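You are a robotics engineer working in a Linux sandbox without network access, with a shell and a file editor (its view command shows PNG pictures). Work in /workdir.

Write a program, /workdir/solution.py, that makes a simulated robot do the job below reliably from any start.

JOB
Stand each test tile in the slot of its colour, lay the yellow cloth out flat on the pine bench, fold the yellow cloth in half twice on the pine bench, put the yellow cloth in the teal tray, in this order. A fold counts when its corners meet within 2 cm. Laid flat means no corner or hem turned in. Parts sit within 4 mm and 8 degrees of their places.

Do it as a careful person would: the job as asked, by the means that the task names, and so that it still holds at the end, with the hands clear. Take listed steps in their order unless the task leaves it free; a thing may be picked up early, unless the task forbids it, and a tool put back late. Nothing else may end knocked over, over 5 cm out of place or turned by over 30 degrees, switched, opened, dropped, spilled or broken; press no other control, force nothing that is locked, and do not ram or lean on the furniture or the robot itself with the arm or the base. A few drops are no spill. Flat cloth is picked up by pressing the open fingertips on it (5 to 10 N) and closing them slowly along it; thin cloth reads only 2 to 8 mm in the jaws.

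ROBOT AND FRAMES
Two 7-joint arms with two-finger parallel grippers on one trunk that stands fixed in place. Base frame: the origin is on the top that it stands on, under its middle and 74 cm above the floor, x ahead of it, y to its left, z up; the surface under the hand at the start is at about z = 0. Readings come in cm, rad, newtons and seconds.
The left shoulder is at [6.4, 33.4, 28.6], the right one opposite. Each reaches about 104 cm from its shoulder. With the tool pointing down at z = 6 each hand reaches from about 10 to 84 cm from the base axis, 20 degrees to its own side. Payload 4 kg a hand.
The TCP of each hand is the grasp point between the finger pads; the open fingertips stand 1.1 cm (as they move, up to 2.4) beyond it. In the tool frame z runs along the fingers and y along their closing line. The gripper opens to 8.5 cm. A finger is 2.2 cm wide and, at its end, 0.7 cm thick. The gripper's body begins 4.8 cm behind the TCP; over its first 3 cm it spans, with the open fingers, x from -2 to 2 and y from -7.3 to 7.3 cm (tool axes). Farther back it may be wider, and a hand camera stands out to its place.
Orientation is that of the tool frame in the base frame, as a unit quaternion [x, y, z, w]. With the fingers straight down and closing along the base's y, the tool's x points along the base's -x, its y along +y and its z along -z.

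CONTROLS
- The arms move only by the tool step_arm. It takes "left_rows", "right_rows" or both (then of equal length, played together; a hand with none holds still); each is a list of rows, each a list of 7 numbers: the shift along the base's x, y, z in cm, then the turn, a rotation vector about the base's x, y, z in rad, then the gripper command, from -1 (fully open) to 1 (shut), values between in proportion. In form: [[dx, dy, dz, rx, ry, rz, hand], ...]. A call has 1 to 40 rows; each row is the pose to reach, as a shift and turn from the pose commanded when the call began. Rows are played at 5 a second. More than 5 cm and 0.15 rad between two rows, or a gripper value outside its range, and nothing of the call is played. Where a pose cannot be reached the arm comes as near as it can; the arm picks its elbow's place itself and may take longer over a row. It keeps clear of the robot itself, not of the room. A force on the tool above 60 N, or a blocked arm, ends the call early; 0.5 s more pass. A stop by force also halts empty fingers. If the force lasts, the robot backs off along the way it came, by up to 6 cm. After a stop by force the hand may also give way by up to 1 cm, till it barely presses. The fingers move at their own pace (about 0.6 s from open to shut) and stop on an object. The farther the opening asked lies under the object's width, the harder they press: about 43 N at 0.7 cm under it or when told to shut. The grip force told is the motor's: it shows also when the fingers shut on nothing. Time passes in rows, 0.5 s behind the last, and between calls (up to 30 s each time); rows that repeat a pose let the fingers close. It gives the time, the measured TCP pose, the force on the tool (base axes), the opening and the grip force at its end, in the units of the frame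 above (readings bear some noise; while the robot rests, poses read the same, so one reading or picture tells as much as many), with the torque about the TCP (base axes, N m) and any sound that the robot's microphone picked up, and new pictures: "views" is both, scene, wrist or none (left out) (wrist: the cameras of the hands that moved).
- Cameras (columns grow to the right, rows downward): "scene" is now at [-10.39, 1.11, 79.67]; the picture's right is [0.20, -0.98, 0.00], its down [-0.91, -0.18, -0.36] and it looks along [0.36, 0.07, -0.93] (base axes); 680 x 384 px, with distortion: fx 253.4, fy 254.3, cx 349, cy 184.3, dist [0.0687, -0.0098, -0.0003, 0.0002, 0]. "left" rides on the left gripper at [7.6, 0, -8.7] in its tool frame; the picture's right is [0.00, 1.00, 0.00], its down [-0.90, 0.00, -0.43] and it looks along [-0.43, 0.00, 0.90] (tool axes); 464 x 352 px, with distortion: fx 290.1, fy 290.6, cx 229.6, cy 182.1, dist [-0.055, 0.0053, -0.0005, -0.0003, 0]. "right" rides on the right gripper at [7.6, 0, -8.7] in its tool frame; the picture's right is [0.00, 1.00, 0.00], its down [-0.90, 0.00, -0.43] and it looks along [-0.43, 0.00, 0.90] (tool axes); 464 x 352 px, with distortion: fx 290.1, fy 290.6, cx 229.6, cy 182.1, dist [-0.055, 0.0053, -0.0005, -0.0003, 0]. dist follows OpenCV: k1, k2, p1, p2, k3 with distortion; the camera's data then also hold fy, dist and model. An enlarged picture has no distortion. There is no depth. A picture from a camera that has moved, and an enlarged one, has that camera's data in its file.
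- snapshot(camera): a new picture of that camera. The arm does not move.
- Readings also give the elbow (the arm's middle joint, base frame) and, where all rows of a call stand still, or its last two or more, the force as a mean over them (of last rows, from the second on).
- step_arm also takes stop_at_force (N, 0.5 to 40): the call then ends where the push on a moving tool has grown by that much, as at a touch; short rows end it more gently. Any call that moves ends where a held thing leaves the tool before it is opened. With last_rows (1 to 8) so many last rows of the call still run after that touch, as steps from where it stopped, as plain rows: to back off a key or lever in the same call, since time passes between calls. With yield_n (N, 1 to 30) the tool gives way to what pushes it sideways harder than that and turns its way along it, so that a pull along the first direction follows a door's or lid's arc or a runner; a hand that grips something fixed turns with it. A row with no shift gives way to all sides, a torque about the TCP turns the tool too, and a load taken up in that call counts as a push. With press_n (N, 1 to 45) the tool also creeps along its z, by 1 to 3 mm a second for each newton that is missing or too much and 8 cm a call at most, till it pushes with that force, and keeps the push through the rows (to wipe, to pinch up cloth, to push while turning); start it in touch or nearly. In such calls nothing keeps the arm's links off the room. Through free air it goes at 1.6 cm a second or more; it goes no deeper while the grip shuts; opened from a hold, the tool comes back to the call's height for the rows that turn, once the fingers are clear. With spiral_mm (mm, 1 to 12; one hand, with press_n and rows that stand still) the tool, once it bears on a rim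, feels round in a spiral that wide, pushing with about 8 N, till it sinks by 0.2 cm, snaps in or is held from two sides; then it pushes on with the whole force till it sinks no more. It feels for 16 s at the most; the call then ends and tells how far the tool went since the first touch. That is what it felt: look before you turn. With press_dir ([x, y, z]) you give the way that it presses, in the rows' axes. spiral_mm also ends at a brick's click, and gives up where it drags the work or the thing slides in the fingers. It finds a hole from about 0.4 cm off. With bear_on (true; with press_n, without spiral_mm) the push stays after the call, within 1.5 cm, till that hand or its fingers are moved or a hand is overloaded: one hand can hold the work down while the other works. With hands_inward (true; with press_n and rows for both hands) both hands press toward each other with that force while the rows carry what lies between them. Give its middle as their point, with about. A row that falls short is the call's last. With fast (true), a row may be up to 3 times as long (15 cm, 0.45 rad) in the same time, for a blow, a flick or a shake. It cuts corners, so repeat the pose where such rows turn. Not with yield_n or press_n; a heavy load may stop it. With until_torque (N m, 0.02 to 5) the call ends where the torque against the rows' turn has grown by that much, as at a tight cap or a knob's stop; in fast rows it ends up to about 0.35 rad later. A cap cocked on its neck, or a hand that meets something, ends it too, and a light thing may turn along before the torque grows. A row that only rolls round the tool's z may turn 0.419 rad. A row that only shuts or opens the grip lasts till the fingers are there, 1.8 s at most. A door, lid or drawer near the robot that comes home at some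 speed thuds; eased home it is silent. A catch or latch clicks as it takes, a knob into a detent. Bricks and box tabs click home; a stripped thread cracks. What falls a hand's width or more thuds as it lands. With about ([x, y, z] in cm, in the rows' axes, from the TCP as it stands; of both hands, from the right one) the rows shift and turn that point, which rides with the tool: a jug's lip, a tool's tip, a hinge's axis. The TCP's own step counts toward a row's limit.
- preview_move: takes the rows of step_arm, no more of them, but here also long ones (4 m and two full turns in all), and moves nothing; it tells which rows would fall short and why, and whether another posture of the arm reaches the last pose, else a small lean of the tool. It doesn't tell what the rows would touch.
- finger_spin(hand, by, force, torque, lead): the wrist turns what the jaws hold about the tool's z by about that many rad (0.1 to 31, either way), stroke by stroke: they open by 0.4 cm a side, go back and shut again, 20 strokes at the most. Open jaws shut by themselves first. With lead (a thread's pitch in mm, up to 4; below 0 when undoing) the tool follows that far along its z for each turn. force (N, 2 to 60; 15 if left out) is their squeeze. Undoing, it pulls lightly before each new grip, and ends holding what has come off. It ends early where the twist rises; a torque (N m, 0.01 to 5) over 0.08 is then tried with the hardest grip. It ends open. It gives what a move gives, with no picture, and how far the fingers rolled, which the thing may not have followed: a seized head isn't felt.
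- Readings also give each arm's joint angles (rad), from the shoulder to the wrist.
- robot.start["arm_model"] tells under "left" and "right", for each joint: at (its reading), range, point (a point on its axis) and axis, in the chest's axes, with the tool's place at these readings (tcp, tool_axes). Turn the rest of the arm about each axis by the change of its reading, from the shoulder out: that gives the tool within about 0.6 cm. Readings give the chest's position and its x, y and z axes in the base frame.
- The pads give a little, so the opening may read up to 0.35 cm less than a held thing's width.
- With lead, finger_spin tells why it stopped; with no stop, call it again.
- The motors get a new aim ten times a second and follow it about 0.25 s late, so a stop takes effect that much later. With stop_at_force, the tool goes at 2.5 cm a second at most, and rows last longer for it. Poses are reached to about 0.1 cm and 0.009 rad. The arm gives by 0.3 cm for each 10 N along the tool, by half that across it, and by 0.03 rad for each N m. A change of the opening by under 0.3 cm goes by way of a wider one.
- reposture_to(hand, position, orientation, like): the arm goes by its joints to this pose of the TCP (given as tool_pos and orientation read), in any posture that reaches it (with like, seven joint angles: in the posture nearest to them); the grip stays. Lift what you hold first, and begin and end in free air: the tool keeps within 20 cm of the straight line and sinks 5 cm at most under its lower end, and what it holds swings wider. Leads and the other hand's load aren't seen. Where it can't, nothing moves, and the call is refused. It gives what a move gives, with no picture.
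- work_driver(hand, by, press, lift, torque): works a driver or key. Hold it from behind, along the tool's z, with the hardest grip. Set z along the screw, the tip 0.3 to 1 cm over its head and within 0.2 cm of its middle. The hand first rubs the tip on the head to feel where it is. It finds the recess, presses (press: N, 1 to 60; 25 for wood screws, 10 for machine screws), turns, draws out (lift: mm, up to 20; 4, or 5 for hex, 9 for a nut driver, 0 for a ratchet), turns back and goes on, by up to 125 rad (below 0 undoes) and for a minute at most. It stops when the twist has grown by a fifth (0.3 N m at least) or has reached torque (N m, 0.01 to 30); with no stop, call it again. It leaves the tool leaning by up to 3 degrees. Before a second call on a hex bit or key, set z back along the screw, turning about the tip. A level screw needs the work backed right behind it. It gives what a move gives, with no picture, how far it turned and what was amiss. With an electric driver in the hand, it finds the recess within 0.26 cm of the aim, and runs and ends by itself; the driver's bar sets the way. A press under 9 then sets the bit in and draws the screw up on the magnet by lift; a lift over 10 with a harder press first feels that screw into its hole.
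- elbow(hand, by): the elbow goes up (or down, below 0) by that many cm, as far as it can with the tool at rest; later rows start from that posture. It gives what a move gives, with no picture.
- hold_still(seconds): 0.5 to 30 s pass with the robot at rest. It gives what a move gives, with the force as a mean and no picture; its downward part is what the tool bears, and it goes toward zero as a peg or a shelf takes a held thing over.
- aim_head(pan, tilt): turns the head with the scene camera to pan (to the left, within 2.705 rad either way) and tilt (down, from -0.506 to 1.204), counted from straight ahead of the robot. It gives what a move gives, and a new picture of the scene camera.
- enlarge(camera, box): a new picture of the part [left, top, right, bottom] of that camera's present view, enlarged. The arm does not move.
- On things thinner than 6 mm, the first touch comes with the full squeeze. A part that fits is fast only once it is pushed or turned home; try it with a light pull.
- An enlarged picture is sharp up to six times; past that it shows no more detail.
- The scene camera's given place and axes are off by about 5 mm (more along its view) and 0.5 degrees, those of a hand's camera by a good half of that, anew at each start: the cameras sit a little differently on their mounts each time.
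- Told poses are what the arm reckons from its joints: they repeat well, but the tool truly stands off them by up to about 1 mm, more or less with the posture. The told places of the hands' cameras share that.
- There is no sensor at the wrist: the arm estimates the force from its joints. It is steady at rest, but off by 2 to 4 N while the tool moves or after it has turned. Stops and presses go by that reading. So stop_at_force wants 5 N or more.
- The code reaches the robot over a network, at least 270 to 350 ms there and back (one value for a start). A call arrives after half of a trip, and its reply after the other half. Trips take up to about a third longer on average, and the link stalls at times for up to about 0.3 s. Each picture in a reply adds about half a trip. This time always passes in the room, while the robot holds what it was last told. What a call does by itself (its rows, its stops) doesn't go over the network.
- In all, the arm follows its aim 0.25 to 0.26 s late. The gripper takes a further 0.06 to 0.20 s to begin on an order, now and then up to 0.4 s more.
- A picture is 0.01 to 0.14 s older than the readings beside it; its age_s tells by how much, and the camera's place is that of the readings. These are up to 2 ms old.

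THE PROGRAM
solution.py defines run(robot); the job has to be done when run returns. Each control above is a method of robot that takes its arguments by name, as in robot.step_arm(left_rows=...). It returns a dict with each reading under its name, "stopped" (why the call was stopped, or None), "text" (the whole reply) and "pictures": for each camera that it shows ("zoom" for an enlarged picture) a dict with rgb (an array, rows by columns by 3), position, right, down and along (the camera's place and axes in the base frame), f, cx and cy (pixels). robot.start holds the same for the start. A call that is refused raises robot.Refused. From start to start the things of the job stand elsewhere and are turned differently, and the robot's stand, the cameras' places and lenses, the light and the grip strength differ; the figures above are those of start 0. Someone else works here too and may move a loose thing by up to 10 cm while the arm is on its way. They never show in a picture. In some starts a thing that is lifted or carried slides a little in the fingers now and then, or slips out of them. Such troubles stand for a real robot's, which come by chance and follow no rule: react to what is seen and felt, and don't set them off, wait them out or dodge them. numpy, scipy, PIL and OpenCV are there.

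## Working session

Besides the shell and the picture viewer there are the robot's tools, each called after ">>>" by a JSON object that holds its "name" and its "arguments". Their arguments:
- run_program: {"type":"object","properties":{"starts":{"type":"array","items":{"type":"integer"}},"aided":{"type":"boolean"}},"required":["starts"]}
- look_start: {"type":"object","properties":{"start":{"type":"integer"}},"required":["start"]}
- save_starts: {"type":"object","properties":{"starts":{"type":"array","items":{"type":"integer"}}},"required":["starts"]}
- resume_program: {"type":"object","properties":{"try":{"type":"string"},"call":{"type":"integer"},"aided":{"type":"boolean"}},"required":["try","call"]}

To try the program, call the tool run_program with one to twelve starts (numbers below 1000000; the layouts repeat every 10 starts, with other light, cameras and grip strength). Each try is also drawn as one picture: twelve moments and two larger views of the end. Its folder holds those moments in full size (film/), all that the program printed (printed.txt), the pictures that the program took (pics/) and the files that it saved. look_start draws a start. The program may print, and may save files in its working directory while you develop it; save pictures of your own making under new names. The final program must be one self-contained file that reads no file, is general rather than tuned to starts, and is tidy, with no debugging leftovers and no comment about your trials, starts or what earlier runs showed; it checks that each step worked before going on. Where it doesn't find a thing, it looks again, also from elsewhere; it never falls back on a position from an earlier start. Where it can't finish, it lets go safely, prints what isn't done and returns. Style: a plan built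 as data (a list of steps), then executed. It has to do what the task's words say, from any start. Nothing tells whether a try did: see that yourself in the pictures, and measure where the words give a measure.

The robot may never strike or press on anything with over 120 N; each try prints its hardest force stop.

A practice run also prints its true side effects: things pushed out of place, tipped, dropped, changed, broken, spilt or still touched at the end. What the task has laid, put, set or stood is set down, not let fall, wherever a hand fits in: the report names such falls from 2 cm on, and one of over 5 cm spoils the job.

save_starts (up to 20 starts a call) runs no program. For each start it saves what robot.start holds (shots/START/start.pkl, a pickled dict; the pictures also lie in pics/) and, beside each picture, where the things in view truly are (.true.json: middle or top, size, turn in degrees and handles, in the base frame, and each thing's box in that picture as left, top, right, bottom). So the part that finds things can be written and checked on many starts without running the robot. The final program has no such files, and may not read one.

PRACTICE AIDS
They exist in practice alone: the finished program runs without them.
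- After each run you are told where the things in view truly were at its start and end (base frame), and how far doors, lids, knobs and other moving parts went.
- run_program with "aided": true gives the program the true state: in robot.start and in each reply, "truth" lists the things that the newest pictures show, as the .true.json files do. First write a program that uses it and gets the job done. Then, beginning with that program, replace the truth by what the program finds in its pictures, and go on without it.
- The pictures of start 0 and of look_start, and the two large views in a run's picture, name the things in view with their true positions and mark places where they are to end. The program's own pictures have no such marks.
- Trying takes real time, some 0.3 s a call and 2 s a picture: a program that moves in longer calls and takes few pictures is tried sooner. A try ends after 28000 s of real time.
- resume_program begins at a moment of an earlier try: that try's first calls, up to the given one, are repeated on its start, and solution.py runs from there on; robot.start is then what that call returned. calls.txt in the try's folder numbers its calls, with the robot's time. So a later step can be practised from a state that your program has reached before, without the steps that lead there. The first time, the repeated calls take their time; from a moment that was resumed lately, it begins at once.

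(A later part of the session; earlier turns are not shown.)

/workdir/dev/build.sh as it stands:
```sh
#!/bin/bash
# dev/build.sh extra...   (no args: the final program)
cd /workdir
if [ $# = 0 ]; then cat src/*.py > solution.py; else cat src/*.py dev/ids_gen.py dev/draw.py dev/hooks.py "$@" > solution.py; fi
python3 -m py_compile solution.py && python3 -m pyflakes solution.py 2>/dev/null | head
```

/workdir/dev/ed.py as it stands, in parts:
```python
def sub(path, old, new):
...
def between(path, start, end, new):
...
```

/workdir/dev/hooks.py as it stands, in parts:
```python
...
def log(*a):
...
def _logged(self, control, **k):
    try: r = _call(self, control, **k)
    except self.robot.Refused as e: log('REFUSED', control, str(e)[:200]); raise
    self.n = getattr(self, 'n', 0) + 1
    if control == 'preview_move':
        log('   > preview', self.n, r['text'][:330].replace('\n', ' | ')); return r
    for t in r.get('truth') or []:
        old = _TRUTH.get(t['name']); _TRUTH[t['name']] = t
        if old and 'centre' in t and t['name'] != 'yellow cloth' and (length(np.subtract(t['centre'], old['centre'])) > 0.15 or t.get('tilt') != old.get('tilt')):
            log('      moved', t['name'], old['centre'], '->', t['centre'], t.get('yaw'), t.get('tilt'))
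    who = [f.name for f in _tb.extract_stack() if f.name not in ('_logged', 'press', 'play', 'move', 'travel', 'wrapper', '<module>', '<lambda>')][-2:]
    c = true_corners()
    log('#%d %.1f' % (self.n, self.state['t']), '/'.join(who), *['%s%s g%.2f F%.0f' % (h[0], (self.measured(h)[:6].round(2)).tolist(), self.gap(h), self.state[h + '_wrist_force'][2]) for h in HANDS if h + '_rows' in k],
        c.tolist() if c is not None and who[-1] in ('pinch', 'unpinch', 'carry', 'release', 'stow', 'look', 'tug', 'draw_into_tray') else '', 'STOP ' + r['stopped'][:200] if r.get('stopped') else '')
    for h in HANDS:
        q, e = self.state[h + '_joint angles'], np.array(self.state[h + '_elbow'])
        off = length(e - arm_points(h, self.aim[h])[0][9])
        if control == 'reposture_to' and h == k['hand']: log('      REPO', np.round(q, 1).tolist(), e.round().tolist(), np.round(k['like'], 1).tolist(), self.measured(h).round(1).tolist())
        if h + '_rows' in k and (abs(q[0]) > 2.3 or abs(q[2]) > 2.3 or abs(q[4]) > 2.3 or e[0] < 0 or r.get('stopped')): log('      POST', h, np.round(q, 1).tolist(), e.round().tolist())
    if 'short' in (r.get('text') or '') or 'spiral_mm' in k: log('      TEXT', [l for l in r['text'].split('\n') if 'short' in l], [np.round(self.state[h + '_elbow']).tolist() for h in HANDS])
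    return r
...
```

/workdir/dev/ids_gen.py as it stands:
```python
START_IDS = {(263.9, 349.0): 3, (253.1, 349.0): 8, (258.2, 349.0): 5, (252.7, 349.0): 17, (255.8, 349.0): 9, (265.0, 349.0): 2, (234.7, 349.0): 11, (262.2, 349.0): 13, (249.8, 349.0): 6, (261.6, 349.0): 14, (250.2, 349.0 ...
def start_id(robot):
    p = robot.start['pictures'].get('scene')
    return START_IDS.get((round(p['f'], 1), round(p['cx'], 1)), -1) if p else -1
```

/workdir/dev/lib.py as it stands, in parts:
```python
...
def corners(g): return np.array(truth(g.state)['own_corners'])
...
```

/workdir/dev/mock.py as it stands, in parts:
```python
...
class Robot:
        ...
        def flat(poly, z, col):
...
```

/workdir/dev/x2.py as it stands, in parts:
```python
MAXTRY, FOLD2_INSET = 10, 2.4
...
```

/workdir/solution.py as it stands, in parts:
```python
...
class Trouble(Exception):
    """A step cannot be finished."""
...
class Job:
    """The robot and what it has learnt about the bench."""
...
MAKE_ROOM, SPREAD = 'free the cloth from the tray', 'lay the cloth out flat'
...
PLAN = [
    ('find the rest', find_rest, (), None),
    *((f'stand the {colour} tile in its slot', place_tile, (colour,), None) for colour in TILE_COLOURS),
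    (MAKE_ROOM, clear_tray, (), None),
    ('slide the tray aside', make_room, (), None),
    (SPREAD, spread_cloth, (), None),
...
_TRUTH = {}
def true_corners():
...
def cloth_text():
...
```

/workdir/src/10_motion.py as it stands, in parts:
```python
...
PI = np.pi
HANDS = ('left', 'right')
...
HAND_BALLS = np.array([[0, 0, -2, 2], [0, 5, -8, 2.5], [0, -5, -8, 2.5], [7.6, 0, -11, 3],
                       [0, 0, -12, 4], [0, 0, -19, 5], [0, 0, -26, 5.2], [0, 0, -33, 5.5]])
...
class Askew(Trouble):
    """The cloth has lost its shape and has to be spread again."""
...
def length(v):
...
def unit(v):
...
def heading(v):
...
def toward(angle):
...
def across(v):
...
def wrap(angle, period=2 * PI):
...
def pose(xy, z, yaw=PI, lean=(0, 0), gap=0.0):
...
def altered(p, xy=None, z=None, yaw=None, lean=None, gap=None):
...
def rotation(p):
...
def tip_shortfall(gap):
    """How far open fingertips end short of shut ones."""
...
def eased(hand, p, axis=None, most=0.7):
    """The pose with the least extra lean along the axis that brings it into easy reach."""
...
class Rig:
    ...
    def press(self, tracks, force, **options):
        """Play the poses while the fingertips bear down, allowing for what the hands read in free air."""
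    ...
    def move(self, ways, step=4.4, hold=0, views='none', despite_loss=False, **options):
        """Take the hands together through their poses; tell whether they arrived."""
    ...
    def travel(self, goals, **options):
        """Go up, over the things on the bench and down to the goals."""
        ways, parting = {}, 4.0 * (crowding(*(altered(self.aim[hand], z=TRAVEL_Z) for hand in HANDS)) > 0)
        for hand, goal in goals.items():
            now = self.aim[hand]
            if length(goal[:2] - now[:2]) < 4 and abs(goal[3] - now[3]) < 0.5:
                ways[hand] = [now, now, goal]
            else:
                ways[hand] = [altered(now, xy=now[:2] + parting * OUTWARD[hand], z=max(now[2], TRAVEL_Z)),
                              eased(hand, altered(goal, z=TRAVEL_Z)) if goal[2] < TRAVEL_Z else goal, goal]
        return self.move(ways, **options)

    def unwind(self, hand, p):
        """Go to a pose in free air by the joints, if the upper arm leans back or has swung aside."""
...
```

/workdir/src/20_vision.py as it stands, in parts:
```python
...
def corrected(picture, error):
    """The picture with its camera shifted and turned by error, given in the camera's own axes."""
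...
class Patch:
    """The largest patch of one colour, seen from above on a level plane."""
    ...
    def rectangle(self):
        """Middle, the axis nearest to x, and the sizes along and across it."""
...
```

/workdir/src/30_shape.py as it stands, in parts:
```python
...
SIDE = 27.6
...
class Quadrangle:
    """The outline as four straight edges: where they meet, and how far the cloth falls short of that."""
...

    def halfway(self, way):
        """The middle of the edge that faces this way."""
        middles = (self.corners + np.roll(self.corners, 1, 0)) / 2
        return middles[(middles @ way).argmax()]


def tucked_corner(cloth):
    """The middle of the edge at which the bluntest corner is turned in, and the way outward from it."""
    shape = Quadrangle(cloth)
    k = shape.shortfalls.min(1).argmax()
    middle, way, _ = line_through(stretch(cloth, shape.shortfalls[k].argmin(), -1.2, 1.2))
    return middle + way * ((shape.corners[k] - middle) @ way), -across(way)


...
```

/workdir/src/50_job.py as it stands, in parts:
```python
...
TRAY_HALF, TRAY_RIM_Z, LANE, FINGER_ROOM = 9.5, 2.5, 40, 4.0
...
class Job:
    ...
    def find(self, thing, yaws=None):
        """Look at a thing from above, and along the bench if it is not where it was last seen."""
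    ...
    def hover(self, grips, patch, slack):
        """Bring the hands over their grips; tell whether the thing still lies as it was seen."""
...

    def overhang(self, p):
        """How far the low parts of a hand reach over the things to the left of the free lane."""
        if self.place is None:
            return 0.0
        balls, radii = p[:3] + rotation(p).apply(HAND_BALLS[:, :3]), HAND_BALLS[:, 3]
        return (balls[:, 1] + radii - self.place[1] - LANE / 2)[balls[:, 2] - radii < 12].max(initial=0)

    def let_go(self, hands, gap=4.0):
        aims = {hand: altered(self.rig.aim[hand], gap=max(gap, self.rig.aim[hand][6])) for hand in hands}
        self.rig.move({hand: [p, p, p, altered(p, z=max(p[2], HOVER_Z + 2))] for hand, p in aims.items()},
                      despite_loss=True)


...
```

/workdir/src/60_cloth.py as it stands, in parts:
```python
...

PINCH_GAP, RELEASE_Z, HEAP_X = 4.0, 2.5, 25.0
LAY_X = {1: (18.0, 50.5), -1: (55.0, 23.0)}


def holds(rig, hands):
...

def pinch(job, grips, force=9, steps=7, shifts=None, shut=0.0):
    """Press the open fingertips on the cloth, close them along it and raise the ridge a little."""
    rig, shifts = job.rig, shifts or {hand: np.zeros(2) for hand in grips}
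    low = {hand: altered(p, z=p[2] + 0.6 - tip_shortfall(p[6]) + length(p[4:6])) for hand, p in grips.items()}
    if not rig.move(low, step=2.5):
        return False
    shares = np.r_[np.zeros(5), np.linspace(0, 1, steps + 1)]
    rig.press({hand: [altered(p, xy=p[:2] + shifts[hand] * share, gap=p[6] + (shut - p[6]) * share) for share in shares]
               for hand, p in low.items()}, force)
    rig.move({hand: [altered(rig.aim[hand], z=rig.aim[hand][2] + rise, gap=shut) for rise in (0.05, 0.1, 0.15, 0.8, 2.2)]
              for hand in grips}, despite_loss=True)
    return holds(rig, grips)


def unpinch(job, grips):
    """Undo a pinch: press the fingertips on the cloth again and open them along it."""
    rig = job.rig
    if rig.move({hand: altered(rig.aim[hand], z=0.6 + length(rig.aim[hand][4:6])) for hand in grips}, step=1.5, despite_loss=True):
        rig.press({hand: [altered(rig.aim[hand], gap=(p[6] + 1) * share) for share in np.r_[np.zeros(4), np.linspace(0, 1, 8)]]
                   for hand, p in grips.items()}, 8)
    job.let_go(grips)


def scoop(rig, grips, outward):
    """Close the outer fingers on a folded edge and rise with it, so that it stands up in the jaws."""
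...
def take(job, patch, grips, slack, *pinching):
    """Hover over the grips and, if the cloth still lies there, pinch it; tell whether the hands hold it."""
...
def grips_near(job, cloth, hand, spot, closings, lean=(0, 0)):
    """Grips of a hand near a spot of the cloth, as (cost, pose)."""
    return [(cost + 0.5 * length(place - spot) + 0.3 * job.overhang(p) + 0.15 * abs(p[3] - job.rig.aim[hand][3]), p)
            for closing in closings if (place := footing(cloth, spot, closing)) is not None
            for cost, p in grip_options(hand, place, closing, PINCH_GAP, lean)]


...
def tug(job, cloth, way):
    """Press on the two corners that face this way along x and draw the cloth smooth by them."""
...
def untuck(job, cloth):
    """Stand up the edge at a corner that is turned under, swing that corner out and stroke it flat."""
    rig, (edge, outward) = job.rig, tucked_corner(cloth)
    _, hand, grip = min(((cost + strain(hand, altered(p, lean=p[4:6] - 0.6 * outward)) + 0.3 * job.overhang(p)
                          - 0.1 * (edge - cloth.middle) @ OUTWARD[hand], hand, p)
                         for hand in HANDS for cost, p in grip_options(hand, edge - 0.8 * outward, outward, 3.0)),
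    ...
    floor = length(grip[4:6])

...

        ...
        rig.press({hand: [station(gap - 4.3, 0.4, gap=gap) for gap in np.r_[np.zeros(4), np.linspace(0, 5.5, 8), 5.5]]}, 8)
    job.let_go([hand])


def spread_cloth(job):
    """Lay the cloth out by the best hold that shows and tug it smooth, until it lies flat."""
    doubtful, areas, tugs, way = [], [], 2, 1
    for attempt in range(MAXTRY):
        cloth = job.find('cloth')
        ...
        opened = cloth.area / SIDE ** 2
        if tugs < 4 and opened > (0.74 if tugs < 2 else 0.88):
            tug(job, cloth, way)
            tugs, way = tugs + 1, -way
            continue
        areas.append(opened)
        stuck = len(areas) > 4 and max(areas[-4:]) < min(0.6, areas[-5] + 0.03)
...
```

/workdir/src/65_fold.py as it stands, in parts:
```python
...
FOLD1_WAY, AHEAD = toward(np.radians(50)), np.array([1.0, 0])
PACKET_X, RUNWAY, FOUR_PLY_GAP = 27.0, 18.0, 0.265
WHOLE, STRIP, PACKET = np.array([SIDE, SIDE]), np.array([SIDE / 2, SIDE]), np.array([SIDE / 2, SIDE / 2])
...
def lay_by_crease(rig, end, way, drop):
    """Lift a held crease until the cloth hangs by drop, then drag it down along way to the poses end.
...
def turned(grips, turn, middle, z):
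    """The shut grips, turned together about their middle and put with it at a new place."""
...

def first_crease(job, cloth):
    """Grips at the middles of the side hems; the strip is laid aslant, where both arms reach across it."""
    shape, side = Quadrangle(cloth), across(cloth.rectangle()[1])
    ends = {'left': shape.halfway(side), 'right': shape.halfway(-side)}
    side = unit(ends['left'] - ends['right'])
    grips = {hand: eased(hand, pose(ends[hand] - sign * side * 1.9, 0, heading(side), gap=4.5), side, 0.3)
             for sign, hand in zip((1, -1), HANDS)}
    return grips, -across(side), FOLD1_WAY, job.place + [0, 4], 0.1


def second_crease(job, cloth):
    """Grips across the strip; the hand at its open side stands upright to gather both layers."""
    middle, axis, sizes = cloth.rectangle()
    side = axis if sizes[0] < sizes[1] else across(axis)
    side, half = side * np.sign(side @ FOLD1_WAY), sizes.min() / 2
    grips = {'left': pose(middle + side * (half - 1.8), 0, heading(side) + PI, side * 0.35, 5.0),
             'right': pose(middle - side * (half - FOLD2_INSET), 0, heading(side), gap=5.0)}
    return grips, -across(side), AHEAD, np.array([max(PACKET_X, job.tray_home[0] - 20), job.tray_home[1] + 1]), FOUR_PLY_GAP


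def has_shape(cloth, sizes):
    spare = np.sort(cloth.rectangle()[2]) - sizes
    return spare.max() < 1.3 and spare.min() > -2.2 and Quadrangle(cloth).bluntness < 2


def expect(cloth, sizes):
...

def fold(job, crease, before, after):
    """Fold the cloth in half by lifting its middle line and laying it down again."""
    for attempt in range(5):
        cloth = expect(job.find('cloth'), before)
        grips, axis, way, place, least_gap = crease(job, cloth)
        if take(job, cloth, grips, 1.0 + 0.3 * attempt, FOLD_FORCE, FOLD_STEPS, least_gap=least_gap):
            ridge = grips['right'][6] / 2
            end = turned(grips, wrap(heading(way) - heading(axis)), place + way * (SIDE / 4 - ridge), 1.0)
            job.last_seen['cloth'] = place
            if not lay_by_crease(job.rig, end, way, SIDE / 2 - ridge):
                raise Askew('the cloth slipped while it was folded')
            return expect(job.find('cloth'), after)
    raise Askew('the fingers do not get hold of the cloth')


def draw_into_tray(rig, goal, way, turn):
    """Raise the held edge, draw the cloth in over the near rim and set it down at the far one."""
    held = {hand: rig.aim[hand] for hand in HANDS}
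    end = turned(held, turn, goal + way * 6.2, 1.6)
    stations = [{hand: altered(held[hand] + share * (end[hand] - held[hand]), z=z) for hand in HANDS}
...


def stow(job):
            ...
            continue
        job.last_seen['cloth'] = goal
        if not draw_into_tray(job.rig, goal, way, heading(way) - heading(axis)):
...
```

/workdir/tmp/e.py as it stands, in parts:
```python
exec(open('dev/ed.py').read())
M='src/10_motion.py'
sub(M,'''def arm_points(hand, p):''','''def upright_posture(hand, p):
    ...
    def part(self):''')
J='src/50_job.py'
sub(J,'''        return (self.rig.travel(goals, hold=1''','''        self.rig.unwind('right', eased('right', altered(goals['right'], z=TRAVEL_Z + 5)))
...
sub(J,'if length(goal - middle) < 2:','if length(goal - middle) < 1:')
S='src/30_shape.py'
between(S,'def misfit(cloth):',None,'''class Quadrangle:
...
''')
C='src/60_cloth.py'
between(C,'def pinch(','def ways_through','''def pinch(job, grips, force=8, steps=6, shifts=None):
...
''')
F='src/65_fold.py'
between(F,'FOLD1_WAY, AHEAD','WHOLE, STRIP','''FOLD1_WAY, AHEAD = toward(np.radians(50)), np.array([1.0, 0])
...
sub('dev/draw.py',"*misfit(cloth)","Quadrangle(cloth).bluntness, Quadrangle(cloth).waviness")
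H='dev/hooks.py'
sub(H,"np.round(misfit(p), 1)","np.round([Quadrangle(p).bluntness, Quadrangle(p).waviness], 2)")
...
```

```bash
cd /workdir; cat dev/collect.py dev/t10.py; cat dev/vis.py | head -20; ls runs | tail -30 | tr '\n' ' '
```

```text
# gathers (outline patch, true corners) of all cloth looks into tmp/looks.pkl
import glob, json, re, pickle, sys, os
src = ''.join(open(f).read() for f in sorted(glob.glob('/workdir/src/[123]*.py'))); exec(src)
def loadpic(path):
    p = json.load(open(path[:-4] + '.json')); p['rgb'] = cv2.imread(path)[..., ::-1].copy(); p['position'] = np.array(p['position']); p['gap'] = 8.5; return p
out = pickle.load(open('tmp/looks.pkl','rb')) if os.path.exists('tmp/looks.pkl') else []
for d in sys.argv[1:]:
    L = open(d + '/log.txt').read().split('\n'); err = np.zeros(6)
    pics = [(f, np.array(json.load(open(f[:-4] + '.json'))['position'])) for f in sorted(glob.glob(d + '/pics/*right.png'))]
    pics = [p for p in pics if p[1][2] > 50]; used = 0; last=None
    for i, l in enumerate(L):
        if '> camera_error [' in l: err = np.array(eval(l.split('camera_error')[1].split('(')[0]))
        if l.startswith('== cloth'):
            prev = next(x for x in L[i::-1] if x.startswith('#')); m = re.search(r'(\[\[.*\]\])', prev)
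            if not m: continue
            true = np.array(eval(m.group(1))); r = eval(re.search(r' r(\[.*?\])', prev).group(1))
            cam = np.array(r[:3]) + rotation(np.r_[r, 0]).apply([7.6, 0, -11.1]); mid = np.array(re.search(r't \S+ \[(.*?)\]', l).group(1).split(), float)
            for k in range(used, len(pics)):
                if length(pics[k][1] - cam) < 1.5:
                    P = Patch(corrected(loadpic(pics[k][0]), err), 'yellow', mid, 0.2)
                    if P.area > 50 and length(P.rectangle()[0] - mid) < 0.5:
                        used = k + 1
                        if last is None or np.abs(last-true).max()>1: out.append(dict(name=d[5:] + ' ' + l.split()[2], file=pics[k][0], err=err, true=true, outline=P.outline, area=P.area, open=float(l.split('open')[1].split()[0])))
                        last=true
                        break
pickle.dump(out, open('tmp/looks.pkl', 'wb')); print(len(out))
import glob, pickle
exec(''.join(open(f).read() for f in sorted(glob.glob('/workdir/src/[123]*.py'))))
def quad(o):
    m,s,deg=cv2.minAreaRect(o.astype(np.float32)); a=np.radians(deg)
    idx=[int((o@toward(a+PI/4+k*PI/2)).argmax()) for k in range(4)]
    n=len(o); lines=[]
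    for i,j in zip(idx,np.roll(idx,-1)):
        run=(j-i)%n; pts=o[(i+np.arange(int(run*.12),int(run*.88)))%n]
        lines.append(line_through(pts))
    C=[];short=[]
    for k in range(4):
        (a,u,_),(b,v,_)=lines[k-1],lines[k]
        c=a+u*np.linalg.solve(np.c_[u,-v],b-a)[0]; C.append(c); short.append(np.linalg.norm(o-c,axis=1).min())
    return o[idx],np.array(C),short,[l[2] for l in lines]
rows=[]
for d in pickle.load(open('tmp/looks.pkl','rb')):
    if d['open']<0.9: continue
    T=d['true']; E,C,short,rough=quad(d['outline'])
    ts=np.linalg.norm(T-np.roll(T,1,0),axis=1); es=np.linalg.norm(E-np.roll(E,1,0),axis=1)
    tsx=np.linalg.norm((T-np.roll(T,1,0))[:,:2],axis=1)
    defect=(SIDE-(tsx+np.roll(tsx,-1))/2).max()
    ed=[length(E[0]-E[2]),length(E[1]-E[3])]
    rows.append((defect,'%-15s open %.2f def %.1f z %.1f | A %.3f side %.1f diag %.1f %.1f short %.1f rough %.2f'%(d['name'],d['open'],defect,T[:,2].max(),d['area']/SIDE**2,es.min(),min(ed),max(ed),max(short),max(rough))))
for r in sorted(rows): print(r[1])
import numpy as np, cv2, pickle, json
def loadpic(path):
    p = json.load(open(path[:-4] + '.json')); p['rgb'] = cv2.imread(path)[..., ::-1].copy(); return p
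def project(p, X):
    d = np.asarray(X, float) - p['position']
    z = d @ np.array(p['along']); x = d @ np.array(p['right']) / z; y = d @ np.array(p['down']) / z
    k1, k2, p1, p2, k3 = p.get('dist', [0] * 5); r2 = x * x + y * y; k = 1 + r2 * (k1 + r2 * (k2 + r2 * k3))
    x, y = x * k + 2 * p1 * x * y + p2 * (r2 + 2 * x * x), y * k + p1 * (r2 + 2 * y * y) + 2 * p2 * x * y
    return np.stack([p['cx'] + p['f'] * x, p['cy'] + p.get('fy', p['f']) * y], -1)
def top(p, x0, x1, y0, y1, res, z=0.0, grid=0):
    """picture: up = +x, left = +y"""
    X, Y = np.meshgrid(np.arange(x1, x0, -res), np.arange(y1, y0, -res), indexing='ij')
    uv = project(p, np.dstack([X, Y, np.full_like(X, z)])).astype(np.float32)
    im = np.ascontiguousarray(cv2.remap(p['rgb'], uv[..., 0], uv[..., 1], cv2.INTER_CUBIC)[..., ::-1])
    if grid:
        for x in np.arange(np.ceil(x0 / grid) * grid, x1, grid):
            r = int((x1 - x) / res); cv2.putText(im, '%g' % x, (0, r + 4), 0, 0.4, (255, 255, 255), 1)
            for y in np.arange(np.ceil(y0 / grid) * grid, y1, grid):
                c = int((y1 - y) / res); cv2.circle(im, (c, r), 1, (255, 255, 255), -1); cv2.putText(im, '%g' % y, (c - 8, im.shape[0] - 3), 0, 0.4, (255, 255, 255), 1)
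    return im
028_start4 029_start4 030_start0 030_start1 030_start10 030_start11 030_start2 030_start3 030_start4 030_start5 030_start6 030_start7 030_start8 030_start9 031_start2 032_start0 032_start1 032_start10 032_start11 032_start2 032_start3 032_start4 032_start5 032_start6 032_start7 032_start8 032_start9 033_start4 034_start4 035_start4 
```

```bash
cd /workdir; cat > dev/looks.py <<'E'
# yields (name, patch, true corners, line) for each cloth look of a run
import glob, json, re, sys
exec(''.join(open(f).read() for f in sorted(glob.glob('/workdir/src/[123]*.py'))))
def loadpic(path):
    p = json.load(open(path[:-4] + '.json')); p['rgb'] = cv2.imread(path)[..., ::-1].copy(); p['position'] = np.array(p['position']); p['gap'] = 8.5; return p
def looks(d, want=lambda true: True):
    L = open(d + '/log.txt').read().split('\n'); err = np.zeros(6)
    pics = [(f, np.array(json.load(open(f[:-4] + '.json'))['position'])) for f in sorted(glob.glob(d + '/pics/*right.png'))]
    pics = [p for p in pics if p[1][2] > 45]; last = None
    for i, l in enumerate(L):
        if '> camera_error [' in l: err = np.array(eval(l.split('camera_error')[1].split('(')[0]))
        if l.startswith('== cloth'):
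            prev = next(x for x in L[i::-1] if x.startswith('#')); m = re.search(r'(\[\[.*\]\])', prev)
            if not m: continue
            true = np.array(eval(m.group(1)))
            if not want(true) or (last is not None and np.abs(last - true).max() < 0.3): continue
            last = true; n = int(prev.split()[0][1:]); r = eval(re.search(r' r(\[.*?\])', prev).group(1))
            cam = np.array(r[:3]) + rotation(np.r_[r, 0]).apply([7.6, 0, -11.1]); mid = np.array(re.search(r't \S+ \[(.*?)\]', l).group(1).split(), float)
            size = np.array(re.search(r'\] \[(.*?)\]', l).group(1).split(), float)
            for f, at in pics[::-1]:
                if length(at - cam) < 1.5:
                    P = Patch(corrected(loadpic(f), err), 'yellow', mid, 0.2)
                    if P.area > 50 and length(P.rectangle()[0] - mid) < 0.3 and length(P.rectangle()[2] - size) < 0.4:
                        yield d[5:] + ' ' + l.split()[2], P, true, f; break
E
cat > dev/t11.py <<'E'
exec(open('dev/looks.py').read())
def strip(t):
    s = np.sort([length(t[i]-t[i-1]) for i in range(4)]); return s[1] < 3 and s[2] > 24
W = toward(np.radians(50)); R=[]
for d in sys.argv[1:]:
    for name, P, T, f in looks(d, strip):
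        ax0 = -across(W); o = np.argsort(T[:, :2] @ ax0); a, b = T[o[2:], :2].mean(0), T[o[:2], :2].mean(0); M, ax = (a+b)/2, unit(a-b)
        def err(m, u): u = u*np.sign(u@ax); return [(m-M)@ax, np.degrees(wrap(heading(u)-heading(ax)))]
        m, u, s = P.rectangle(); u = u if s[0] > s[1] else across(u); u = u*np.sign(u@ax); e1 = err(m - across(u)*s.min()/2, u)
        Q = Quadrangle(P); k = np.argsort(Q.corners @ W)[:2]
        e2 = err(Q.corners[k].mean(0), unit(Q.corners[k[0]]-Q.corners[k[1]])); e3 = err(Q.tips[k].mean(0), unit(Q.tips[k[0]]-Q.tips[k[1]]))
        lat = (Q.corners[k].mean(0)-M)@across(ax)
        R.append(e1+e2+e3); print(name, np.round(R[-1],2), 'lat %.2f'%lat, s.round(1), 'pairs %.1f %.1f'%(length(T[o[0]]-T[o[1]]), length(T[o[2]]-T[o[3]])))
R=np.array(R); print(R.mean(0).round(2), R.std(0).round(2))
E
python3 dev/t11.py runs/030_start* runs/032_start*
```

```text
030_start0 13 [ 0.25 -2.91  0.26 -2.68  0.42 -1.86] lat -1.15 [27.8 14. ] pairs 0.2 2.5
030_start10 11 [ 0.29  0.27  0.05 -0.61  0.17  0.33] lat -0.49 [28.1 14.1] pairs 1.1 0.8
030_start2 9 [-0.02  0.51  0.26  0.74  0.05  0.47] lat -0.75 [28.  14.2] pairs 0.5 0.6
030_start3 18 [ 0.19  0.84 -0.11  0.21  0.03 -0.07] lat -0.46 [28.1 14. ] pairs 0.5 0.6
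030_start9 13 [0.61 0.48 0.27 0.53 0.44 0.92] lat -0.37 [28.3 14.1] pairs 1.0 0.7
032_start0 14 [-0.17  0.19 -0.03  0.23  0.19 -0.32] lat -0.58 [28.3 13.9] pairs 0.3 1.3
032_start0 16 [-0.03 -1.51  0.06 -1.56 -0.02 -1.86] lat -0.77 [27.6 14.2] pairs 0.3 1.6
032_start0 17 [-0.12  0.29 -0.05 -0.19 -0.13 -0.5 ] lat -0.83 [27.5 14.2] pairs 0.6 1.1
032_start0 18 [ 0.14  0.77  0.15  1.36  0.19 -0.02] lat -0.11 [14.1 26.7] pairs 0.8 0.9
032_start1 21 [ 0.11 -0.29 -0.07  0.69 -0.02 -0.64] lat -0.51 [28.3 14. ] pairs 0.7 1.0
032_start1 23 [-0.03 -0.58 -0.02 -0.97  0.02 -0.82] lat -0.73 [27.4 14.7] pairs 0.2 0.6
032_start1 24 [-0.23 -1.71 -0.43 -1.25 -0.21 -1.75] lat -0.70 [27.8 14.3] pairs 0.7 0.9
032_start1 25 [-0.04 -0.55 -0.22 -0.08 -0.01 -0.72] lat -0.61 [27.8 14.4] pairs 0.7 0.6
032_start1 26 [ 0.05 -0.48 -0.22 -0.11 -0.14 -1.08] lat -0.35 [14.1 27.9] pairs 0.6 0.8
032_start10 11 [-0.08 -0.82 -0.13 -0.23 -0.17  0.1 ] lat -0.52 [28.2 14.3] pairs 0.8 0.6
032_start10 13 [-0.32 -0.07 -0.2  -0.82 -0.26 -0.33] lat -0.71 [27.4 14.6] pairs 1.1 0.1
032_start10 14 [-0.2  -0.31 -0.24  0.15 -0.19 -0.19] lat -0.90 [28.3 14.6] pairs 1.6 1.0
032_start10 15 [-0.12 -0.85 -0.08 -0.55 -0.12  0.15] lat -0.84 [28.2 14.7] pairs 1.3 1.0
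032_start10 16 [-0.13 -0.42 -0.05 -0.33 -0.19 -0.02] lat -0.85 [27.6 14.7] pairs 1.0 0.7
032_start11 9 [-0.6  -1.84 -0.06 -2.01 -0.03 -0.8 ] lat -0.51 [28.3 14.1] pairs 0.5 0.8
032_start2 9 [0.42 0.83 0.29 0.72 0.4  1.18] lat -0.30 [28.  14.1] pairs 0.6 0.8
032_start3 16 [0.06 0.61 0.26 0.95 0.08 0.09] lat -0.50 [28.2 14.2] pairs 0.4 0.8
032_start3 18 [0.14 0.61 0.22 0.44 0.07 0.52] lat -0.24 [27.8 14. ] pairs 0.2 0.6
032_start3 19 [0.3  0.67 0.18 1.26 0.01 0.12] lat -0.07 [27.4 14.1] pairs 0.4 0.5
032_start3 20 [ 0.43  0.27  0.18  2.7  -0.13 -0.32] lat 0.44 [14.4 27.7] pairs 0.9 1.0
032_start5 12 [-0.15 -0.41 -0.07 -1.2  -0.22 -0.54] lat -1.01 [28.4 14.2] pairs 1.0 2.6
032_start6 11 [ 0.09  1.09  0.15  1.02 -0.    1.32] lat -0.20 [28.3 14.1] pairs 0.9 1.1
032_start6 13 [ 0.04  0.31 -0.07  1.39  0.24  0.85] lat -0.46 [27.9 14.2] pairs 0.7 1.2
032_start6 14 [-0.01  0.38 -0.2   1.48  0.17  0.66] lat -0.33 [27.5 14.1] pairs 0.8 0.6
032_start6 15 [ 0.13  0.3  -0.11  1.04 -0.02 -0.06] lat -0.27 [27.1 14.2] pairs 0.6 0.6
032_start6 16 [ 0.11  0.35 -0.16  1.22 -0.03 -0.03] lat -0.26 [27.7 14.1] pairs 0.4 0.5
032_start7 20 [-0.02  0.25  0.    0.93  0.15  0.06] lat -0.62 [28.  14.2] pairs 0.6 0.9
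032_start8 16 [ 0.01  0.61 -0.05  0.58  0.14  0.15] lat -0.52 [28.1 14.1] pairs 0.7 0.7
032_start9 10 [ 0.06 -0.87  0.16 -0.37 -0.07  0.11] lat -0.90 [28.1 14.1] pairs 1.2 0.8
[ 0.03 -0.12 -0.    0.14  0.02 -0.14] [0.23 0.88 0.18 1.1  0.18 0.75]
```

```bash
cd /workdir
python3 - <<'E'
exec(open('dev/ed.py').read())
# shape
between('src/30_shape.py','    def halfway(self, way):','def tucked_corner','''    def edge(self, way):
        """The middle of the edge that faces this way, and the way inward from it."""
        ends = (self.corners + self.tips) / 2
        k = ((ends + np.roll(ends, 1, 0)) @ way).argmax()
        return (ends[k] + ends[k - 1]) / 2, across(unit(self.tips[k] - self.tips[k - 1]))


''')
# travel
sub('src/10_motion.py','''        return self.move(ways, **options)

    def unwind''','''        if len(ways) > 1:
            staggered = [{hand: [up, over if hand == first else up, over, goal] for hand, (up, over, goal) in ways.items()}
                         for first in HANDS]
            ways = min([ways, *staggered], key=self.closeness)
        return self.move(ways, **options)

    def closeness(self, ways):
        """How crowded the hands get on these ways."""
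        tracks = self.tracks(ways, 5, 0.4)
        return round(max(map(crowding, tracks['left'], tracks['right'])), 1)

    def unwind''')
# hindrance
between('src/50_job.py','    def overhang(self, p):','    def let_go','''    def hindrance(self, p):
        """Zero where a low hand keeps off the things to the left of the free lane and off the tray's rim."""
        if self.place is None:
            return 0.0
        balls, radii = p[:3] + rotation(p).apply(HAND_BALLS[:, :3]), HAND_BALLS[:, 3]
        overhang = (balls[:, 1] + radii - self.place[1] - LANE / 2)[balls[:, 2] - radii < 12].max(initial=0)
        fingers = p[:2] + np.outer([1, -1], across(toward(p[3])) * (p[6] / 2 + 0.5))
        off_rim = np.abs(np.abs(fingers - self.last_seen['tray']).max(1) - TRAY_HALF).min()
        return 0.3 * overhang + 15 * max(0, 2.2 - off_rim) * (p[2] < TRAY_RIM_Z)

''')
s=open('src/60_cloth.py').read().replace('0.3 * job.overhang(','job.hindrance(');open('src/60_cloth.py','w').write(s)
sub('src/60_cloth.py','''        if tugs < 4 and opened > (0.74 if tugs < 2 else 0.88):
            tug(job, cloth, way)
            tugs, way = tugs + 1, -way
            continue
''','''        if tugs < len(TUG_WHEN_OPEN) and opened > TUG_WHEN_OPEN[tugs]:
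            if tugs in (2, 4) and Quadrangle(cloth).bluntness > 1.8:
                way = untuck(job, cloth)
            else:
                tug(job, cloth, way)
                way = -way
            tugs += 1
            continue
''')
sub('src/60_cloth.py','''    job.let_go([hand])


def spread''','''    job.let_go([hand])
    return 1 if edge[0] > cloth.middle[0] else -1


def spread''')
sub('src/60_cloth.py','''swing that corner out and stroke it flat."""''','''swing that corner out and stroke it flat.

    Gives the side along x on which it lies."""''')
sub('src/60_cloth.py','''LAY_X = {1: (18.0, 50.5), -1: (55.0, 23.0)}
''','''LAY_X = {1: (18.0, 50.5), -1: (55.0, 23.0)}
TUG_WHEN_OPEN = (0.74, 0.74, 0.88, 0.88, 0.94, 0.94)
''')
sub('src/60_cloth.py','doubtful, areas, tugs, way = [], [], 2, 1\n    for attempt in range(MAXTRY):','doubtful, areas, tugs, way = [], [], 2, 1\n    for attempt in range(MOST_ROUNDS):')
sub('src/60_cloth.py','PINCH_GAP, RELEASE_Z, HEAP_X = 4.0, 2.5, 25.0','PINCH_GAP, RELEASE_Z, HEAP_X, MOST_ROUNDS = 4.0, 2.5, 25.0, 45')
between('src/60_cloth.py','def pinch(job','def unpinch','''def pinch(job, grips, force, steps, shifts=None):
    """Press the open fingertips on the cloth, close them along it and raise the ridge a little."""
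    rig, shifts = job.rig, shifts or {hand: np.zeros(2) for hand in grips}
    low = {hand: altered(p, z=p[2] + 0.6 - tip_shortfall(p[6]) + length(p[4:6])) for hand, p in grips.items()}
    if not rig.move(low, step=2.5):
        return False
    shares = np.r_[np.zeros(5), np.linspace(0, 1, steps + 1)]
    rig.press({hand: [altered(p, xy=p[:2] + shifts[hand] * share, gap=p[6] * (1 - share)) for share in shares]
               for hand, p in low.items()}, force)
    rig.move({hand: [altered(rig.aim[hand], z=rig.aim[hand][2] + rise, gap=0) for rise in (0.05, 0.1, 0.15, 0.8, 2.2)]
              for hand in grips}, despite_loss=True)
    return holds(rig, grips)


''')
# folding
sub('src/65_fold.py','PACKET_X, RUNWAY, FOUR_PLY_GAP = 27.0, 18.0, 0.265','''PACKET_X, RUNWAY, SCOOP_GAP, SCOOP_DEPTH = 27.0, 18.0, 3.0, 2.4
# The half that lands on top takes the inner way round the crease, so it is given this much less.
FIRST_ALLOWANCE, SECOND_ALLOWANCE = 0.4, {'left': 0.57, 'right': 0.4}''')
between('src/65_fold.py','def first_crease','def has_shape','''def first_crease(job, cloth):
    """Grips at the middles of the side hems; the strip is laid aslant, where both arms reach across it."""
    shape, side = Quadrangle(cloth), across(cloth.rectangle()[1])
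    ends = {'left': shape.edge(side)[0], 'right': shape.edge(-side)[0]}
    side = unit(ends['left'] - ends['right'])
    grips = {hand: eased(hand, pose(ends[hand] - sign * side * 1.9 + across(side) * FIRST_ALLOWANCE, 0, heading(side), gap=4.5), side, 0.3)
             for sign, hand in zip((1, -1), HANDS)}
    return grips, -across(side), FOLD1_WAY, job.place + [0, 3]


def second_crease(job, cloth):
    """Grips across the strip; the hand at its open side stands upright to gather both layers."""
    hem, side = Quadrangle(cloth).edge(-FOLD1_WAY)
    spots = {hand: hem + side * depth + across(side) * SECOND_ALLOWANCE[hand]
             for hand, depth in zip(HANDS, (cloth.rectangle()[2].min() - 1.9, 2.3))}
    grips = {'left': pose(spots['left'], 0, heading(side) + PI, side * 0.35, 5.0),
             'right': pose(spots['right'], 0, heading(side), gap=5.0)}
    return grips, -across(side), AHEAD, np.array([max(PACKET_X, job.tray_home[0] - 20), job.tray_home[1] + 1])


''')
between('src/65_fold.py','def fold(job','def draw_into_tray','''def fold(job, crease, before, after):
    """Fold the cloth in half by lifting its middle line and laying it down again."""
    for attempt in range(5):
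        cloth = expect(job.find('cloth'), before)
        grips, axis, way, place = crease(job, cloth)
        if take(job, cloth, grips, 1.0 + 0.3 * attempt, 9, 10):
            ridge, side = grips['right'][6] / 2, unit(grips['left'][:2] - grips['right'][:2])
            end = turned(grips, wrap(heading(way) - heading(axis)), place + way * (SIDE / 4 - ridge), 1.0)
            job.last_seen['cloth'] = place
            if not lay_by_crease(job.rig, end, way, SIDE / 2 - ridge):
                raise Askew('the cloth slipped while it was folded')
            return expect(job.find('cloth'), after)
    raise Askew('the fingers do not get hold of the cloth')


''')
sub('src/65_fold.py',"ridge, side = grips['right'][6] / 2, unit(grips['left'][:2] - grips['right'][:2])","ridge = grips['right'][6] / 2")
sub('src/65_fold.py','end = turned(held, turn, goal + way * 6.2, 1.6)','end = turned(held, turn, goal + way * (SIDE / 4 - SCOOP_DEPTH), 1.6)')
between('src/65_fold.py',"        middle, axis, sizes = cloth.rectangle()\n        side, crease","        job.last_seen['cloth'] = goal",'''        middle, axis, sizes = cloth.rectangle()
        side, crease, half = across(axis), middle + axis * (sizes[0] / 2 - SCOOP_DEPTH + SCOOP_GAP / 2), sizes[1] / 2
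        grips = {'left': pose(crease + side * (half - 2), STOW_Z + 0.25, heading(side) + PI, side * 0.3 + axis * 0.2, SCOOP_GAP),
                 'right': pose(crease - side * (half - 2), STOW_Z, heading(side), axis * 0.2 - side * 0.05, SCOOP_GAP)}
        if not job.hover(grips, cloth, 1.8 + 0.4 * attempt):
            continue
        if not scoop(job.rig, grips, axis):
            job.let_go(HANDS)
            continue
''')
sub('dev/hooks.py',"('pinch', 'unpinch', 'carry', 'release', 'stow', 'look', 'tug', 'draw_into_tray')","('pinch', 'unpinch', 'carry', 'release', 'stow', 'look', 'tug', 'draw_into_tray', 'scoop', 'untuck')")
E
cat dev/f3.py; cat dev/mock.py | head -80
```

```text
import re,sys,numpy as np
def parse(l):
    m=re.search(r'(\[\[.*\]\])',l); hs=re.findall(r'([lr])\[(.*?)\] g(\S+) F(\S+)',l)
    return (np.array(eval(m.group(1))),np.array([eval(h[1]) for h in hs]),hs,l.split()[2].split('/')[-1]) if m and l.startswith('#') else None
for f in sys.argv[1:]:
    L=open(f+'/log.txt').read().split('\n')
    f1=[i for i,l in enumerate(L) if l.startswith('RES fold1')][0]; f2=[i for i,l in enumerate(L) if l.startswith('RES fold2')][0]
    # roles
    pin=[p for p in map(parse,L[:f1]) if p and p[3]=='pinch'][-3]; c,P=pin[:2]; side=P[0,:2]-P[1,:2]; inner=(c[:,:2]-P[1,:2])@[side[1],-side[0]]>0
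    pin=[p for p in map(parse,L[f1:f2]) if p and p[3]=='pinch'][-3]; c,P=pin[:2]; side=P[0,:2]-P[1,:2]; bottom=(c[:,:2]-P[1,:2])@[side[1],-side[0]]>0
    o=[int(np.flatnonzero((bottom==b)&(inner==i))[0]) for b,i in ((1,0),(1,1),(0,1),(0,0))]
    print('##',f[5:],'BO BI TI TO',o); last=None
    for p in map(parse,L[f2-4:]):
        if not p: continue
        c=p[0][o]; r=(c[:,:2]-c[:,:2].mean(0)).round(1)
        if last is not None and np.abs(r-last).max()<.25: continue
        last=r
        print('  ',p[3][:5],'/'.join(h[2] for h in p[2]),'z%.1f'%p[1][-1,2],c.mean(0).round(1).tolist(),str(r.tolist()).replace(' ',''))
"""crude kinematic stand-in for the robot: catches typos, row limits, reach"""
import sys, os, pickle, json, numpy as np, cv2, inspect
from scipy.spatial.transform import Rotation as R
os.makedirs('/workdir/tmp/mock', exist_ok=True); os.chdir('/workdir/tmp/mock')
S = {}; exec(compile(open('/workdir/solution.py').read(), 'solution.py', 'exec'), S)
class Robot:
    class Refused(Exception): pass
    def __init__(s, n):
        s.start = pickle.load(open(f'/workdir/shots/{n}/start.pkl', 'rb')); s.t = 0
        T = {}
        for c in ('scene', 'right'): T.update({t['name']: t for t in json.load(open(f'/workdir/shots/{n}/pics/000_{c}.true.json'))['things']})
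        s.p = {h: np.array(s.start[h + '_tool_pos'], float) for h in S['HANDS']}; s.R = {h: R.from_quat(s.start[h + '_orientation']) for h in s.p}; s.g = {h: 8.5 for h in s.p}
        s.rest = S['Rest'](T['curing rest']['centre'][:2], np.radians(T['curing rest']['yaw'] - 90), ('blue', 'cream', 'red', 'green'))
        ax = S['toward'](s.rest.angle); s.tiles = {c: S['Tile'](s.rest.middle - 13.3 * S['across'](ax) + ax * 5.6 * (i - 1.5), s.rest.angle + np.pi / 2, 6.9) for i, c in enumerate(['cream', 'green', 'blue', 'red'])}
        s.dy = T['yellow cloth']['centre'][1] + 14; s.tray = np.array([46.8, -17.4 + s.dy]); s.held = None
        s.cloth = np.array([[36, -14], [28, -8], [17, -6], [13, -9], [15, -17], [20, -20], [31, -19]]) + [0, s.dy]; s.stage = 0; s.worst = 0
    def pic(s, h):
        p = dict(s.start['pictures'][h]); 
        if h == 'scene': return p
        p['position'] = s.p[h] + s.R[h].apply([7.6, 0, -8.7]); p['right'], p['down'], p['along'] = s.R[h].apply([[0, 1, 0], [-0.9032, 0, -0.4292], [-0.4292, 0, 0.9032]])
        v, u = np.indices((352, 464)); xy = S['on_plane'](p, np.dstack([u, v]), 0.2); im = np.zeros((352, 464, 3), np.uint8); im[:] = (130, 90, 55)
        def flat(poly, z, col):
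            xy = S['on_plane'](p, np.dstack([u, v]), z); m = np.zeros((2000, 2000), np.uint8); cv2.fillPoly(m, [np.int32((np.array(poly) + [20, 120]) * 10)], 1)
            i = np.clip(np.int32((xy + [20, 120]) * 10), 0, 1999); im[m[i[..., 1], i[..., 0]] > 0] = col
        sq = np.array([(1, 1), (1, -1), (-1, -1), (-1, 1)])
        flat(np.array([40, 19 + s.dy]) + sq * [10, 13], 1, (55, 65, 85)); flat(s.tray + sq * 9.5, 2.5, (70, 110, 105)); flat(s.cloth, 0.2, (170, 135, 45))
        C = dict(green=(70, 110, 55), red=(140, 50, 45), cream=(200, 180, 150), blue=(65, 100, 135)); ax = S['toward'](s.rest.angle)
        for c in C:
            for side in (1, -1):
                q = s.rest.mark(c, side) + (sq * [1.15, 0.62]) @ np.array([ax, S['across'](ax)]); cv2.fillPoly(im, [np.int32(S['project'](p, np.c_[q, [3.7] * 4]) * 16)], C[c], shift=4)
        for c, t in s.tiles.items():
            if s.held != c: cv2.fillPoly(im, [np.int32(t.silhouette(p) * 16)], C[c], shift=4)
        p['rgb'] = im; return p
    def reply(s, cams):
        r = dict(t=round(s.t, 1), stopped=None, text='', pictures={c: s.pic(c) for c in cams})
        for h in s.p: r.update({h + '_tool_pos': s.p[h].tolist(), h + '_orientation': s.R[h].as_quat().tolist(), h + '_finger_gap': max(s.g[h], 1.55 if s.held in s.tiles and h == 'right' else 0.3), h + '_joint angles': [0, -.2, 0, 0, 0, 0, 0], h + '_wrist_force': [0, 0, 0], h + '_elbow': [0, 0, 0]})
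        return r
    def preview_move(s, **k): assert len({len(v) for v in k.values()}) == 1; return dict(stopped=None, text='every row is in reach', pictures={})
    def reposture_to(s, hand, position, orientation, like): s.p[hand] = np.array(position); s.R[hand] = R.from_quat(orientation); return s.reply([])
    def snapshot(s, camera): return s.reply([camera])
    def step_arm(s, left_rows=None, right_rows=None, views='none', **k):
        rows = {h: np.array(r) for h, r in (('left', left_rows), ('right', right_rows)) if r is not None}; json.dumps([left_rows, right_rows, k])
        assert len({len(r) for r in rows.values()}) == 1
        stack = [f.function for f in inspect.stack()]
        for h, r in rows.items():
            assert 1 <= len(r) <= 40
            z = np.vstack([np.zeros(7), r]); step = np.linalg.norm(np.diff(z[:, :3], axis=0), axis=1).max(); turn = (R.from_rotvec(z[1:, 3:6]) * R.from_rotvec(z[:-1, 3:6]).inv()).magnitude().max()
            assert step <= 5 and turn <= 0.15, (step, turn)
            for row in r:
                q = s.p[h] + row[:3]; w = q - (R.from_rotvec(row[3:6]) * s.R[h]).apply([0, 0, 31]) - S['SHOULDER'][h]; d = np.linalg.norm(w)
                if not 25.5 < d < 72: print('REACH', h, round(d, 1), q.round(0), stack[2:6]); break
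            s.p[h] = s.p[h] + r[-1, :3]; s.R[h] = R.from_rotvec(r[-1, 3:6]) * s.R[h]; g = (1 - r[-1, 6]) * 4.25
            if h == 'right':
                tip = s.p[h] + s.R[h].apply([0, 0, 2.4])
                if g < 0.1 and s.held is None:
                    s.held = next((c for c, t in s.tiles.items() if np.linalg.norm(t.middle - tip[:2]) < 1), 'tray' if 'slide_tray' in stack else None); s.at = tip
                elif g > 2 and s.held:
                    if s.held == 'tray':
                        if np.linalg.norm(s.cloth.mean(0) - s.tray) < 5: s.cloth = s.cloth + (tip - s.at)[:2]
                        s.tray = s.tray + (tip - s.at)[:2]
                    else: s.tiles[s.held].middle = tip[:2]; s.tiles[s.held].top = round(tip[2] + 2.8, 1)
                    s.held = None
            s.g[h] = g
        if ('set_down' in stack or 'draw_into_tray' in stack) and s.g['right'] > 2: stack.append('release')
        if 'clear_tray' in stack and 'release' in stack: s.cloth = np.array([[30, -14], [28, -8], [17, -6], [13, -9], [15, -17], [20, -20], [29, -19]]) + [0, s.dy]
        elif 'release' in stack:
            c = np.array([40.5, -13 + s.dy]); sq = np.array([(1, 1), (1, -1), (-1, -1), (-1, 1)]); s.stage += 1
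            s.cloth = {1: c + np.array([[-15, 0], [-5, 8], [8, 11], [14, -9], [-3, -7]]), 2: c + np.array([[-13.8, 13.8], [-13.8, -13.8], [13, -13.8], [13, 5], [5, 13]]), 3: c + sq * 13.8, 4: c + (sq * [6.9, 13.8]) @ np.array([[.643, .766], [-.766, .643]]), 5: [26, c[1] + 5] + sq * 6.9}.get(s.stage, s.tray + sq * 6.9)
        s.t += 0.2 * len(r) + 0.9
        return s.reply([c for c in rows] if views != 'none' else [])
r = Robot(int(sys.argv[1])); S['run'](r); print('done', r.t, r.tray)
```

```bash
cd /workdir; cat > dev/x1.py <<'E'
def spread_text():
    if true_corners() is None: return ''
    c = true_corners(); d = cdist(c, c).max()
    return 'spread %.1f %s' % (d, np.c_[c[:, :2] - c[:, :2].mean(0), c[:, 2]].round(1).tolist())
_ROLE = {}
def roles(name, way):
    c = true_corners(); F = np.c_[way, across(way)]
    try:
        if name == 'fold1':
            i, o = np.flatnonzero(_ROLE['inner']), np.flatnonzero(~_ROLE['inner']); i = i[np.argsort(c[i, :2] @ across(way))]
            return 'top-bottom R,L %s' % [((c[o[np.linalg.norm(c[o] - c[k], axis=1).argmin()], :2] - c[k, :2]) @ F).round(1).tolist() for k in i]
        o = [int(np.flatnonzero((_ROLE['bottom'] == b) & (_ROLE['inner'] == i))[0]) for b, i in ((1, 0), (1, 1), (0, 1), (0, 0))]
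        return 'spread %.1f BO BI TI TO %s' % (cdist(c, c).max(), np.c_[(c[o, :2] - c[:, :2].mean(0)) @ F, c[o, 2]].round(1).tolist())
    except Exception: return spread_text()
def _crease(f, key):
    def g(job, cloth):
        r = f(job, cloth); _ROLE[key] = (true_corners()[:, :2] - cloth.middle) @ r[1] > 0; return r
    return g
def _step(f, name):
    def g(job, *a):
        try: f(job, *a)
        except Exception as e:
            log('RES', name, 'FAILED', repr(e)); _ROLE['failed'] = True
            if not isinstance(e, Trouble): log(_tb.format_exc()); raise Trouble('crash')
            raise
        finally:
            t = job.rig.state['t']
            if name == 'flat': log('RES flat', job.k, t, cloth_text())
            if name == 'fold1': log('RES fold1', t, roles(name, FOLD1_WAY), cloth_text()[:40])
            if name == 'fold2': log('RES fold2', t, roles(name, AHEAD))
            if name == 'stow': log('RES stow', t, STOW_Z, roles(name, AHEAD), 'corners off tray middle', (true_corners()[:, :2].mean(0) - _TRUTH['teal tray']['centre'][:2]).round(1))
    return g
_f2 = Job.find
def _capped(self, *a):
    if self.rig.state['t'] > CAP: raise Trouble('time cap')
    return _f2(self, *a)
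Job.find = _capped
_run = run
def run(robot):
    global STOW_Z
    n = int(robot.start['pictures']['scene']['rgb'].sum())
    STOW_Z = (0.65, 0.4)[n % 2]
    names = {SPREAD: 'flat', 'fold the cloth in half': 'fold1', 'fold the cloth in half again': 'fold2', 'put the cloth in the tray': 'stow'}
    for i, (name, f, a, back) in enumerate(PLAN):
        if f is fold: a = (_crease(a[0], 'inner' if a[0] is first_crease else 'bottom'), *a[1:])
        PLAN[i] = (name, _step(f, names.get(name, name)), a, back)
    if n // 2 % TILE_EVERY: PLAN[:] = [s for s in PLAN if 'slot' not in s[0]]
    _run(robot)
CAP, TILE_EVERY = 800, 4
E
echo "STOW_Z=0.5" > tmp/stowz.py; cat src/*.py tmp/stowz.py > solution.py; python3 dev/mock.py 0 2>&1 | tail -8; python3 dev/mock.py 1 2>&1 | tail -8; dev/build.sh dev/x1.py
```

```text
Could not stand the green tile in its slot: the green tile is not to be seen.
Not done: stand the green tile in its slot; stand the red tile in its slot; stand the cream tile in its slot; stand the blue tile in its slot; free the cloth from the tray; slide the tray aside; lay the cloth out flat; fold the cloth in half; fold the cloth in half again; slide the tray back; put the cloth in the tray.
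done 55.29999999999999 [ 46.8 -17.5]
Could not stand the green tile in its slot: the green tile is not to be seen.
Not done: stand the green tile in its slot; stand the red tile in its slot; stand the cream tile in its slot; stand the blue tile in its slot; free the cloth from the tray; slide the tray aside; lay the cloth out flat; fold the cloth in half; fold the cloth in half again; slide the tray back; put the cloth in the tray.
done 55.29999999999999 [ 46.8 -32.5]
```

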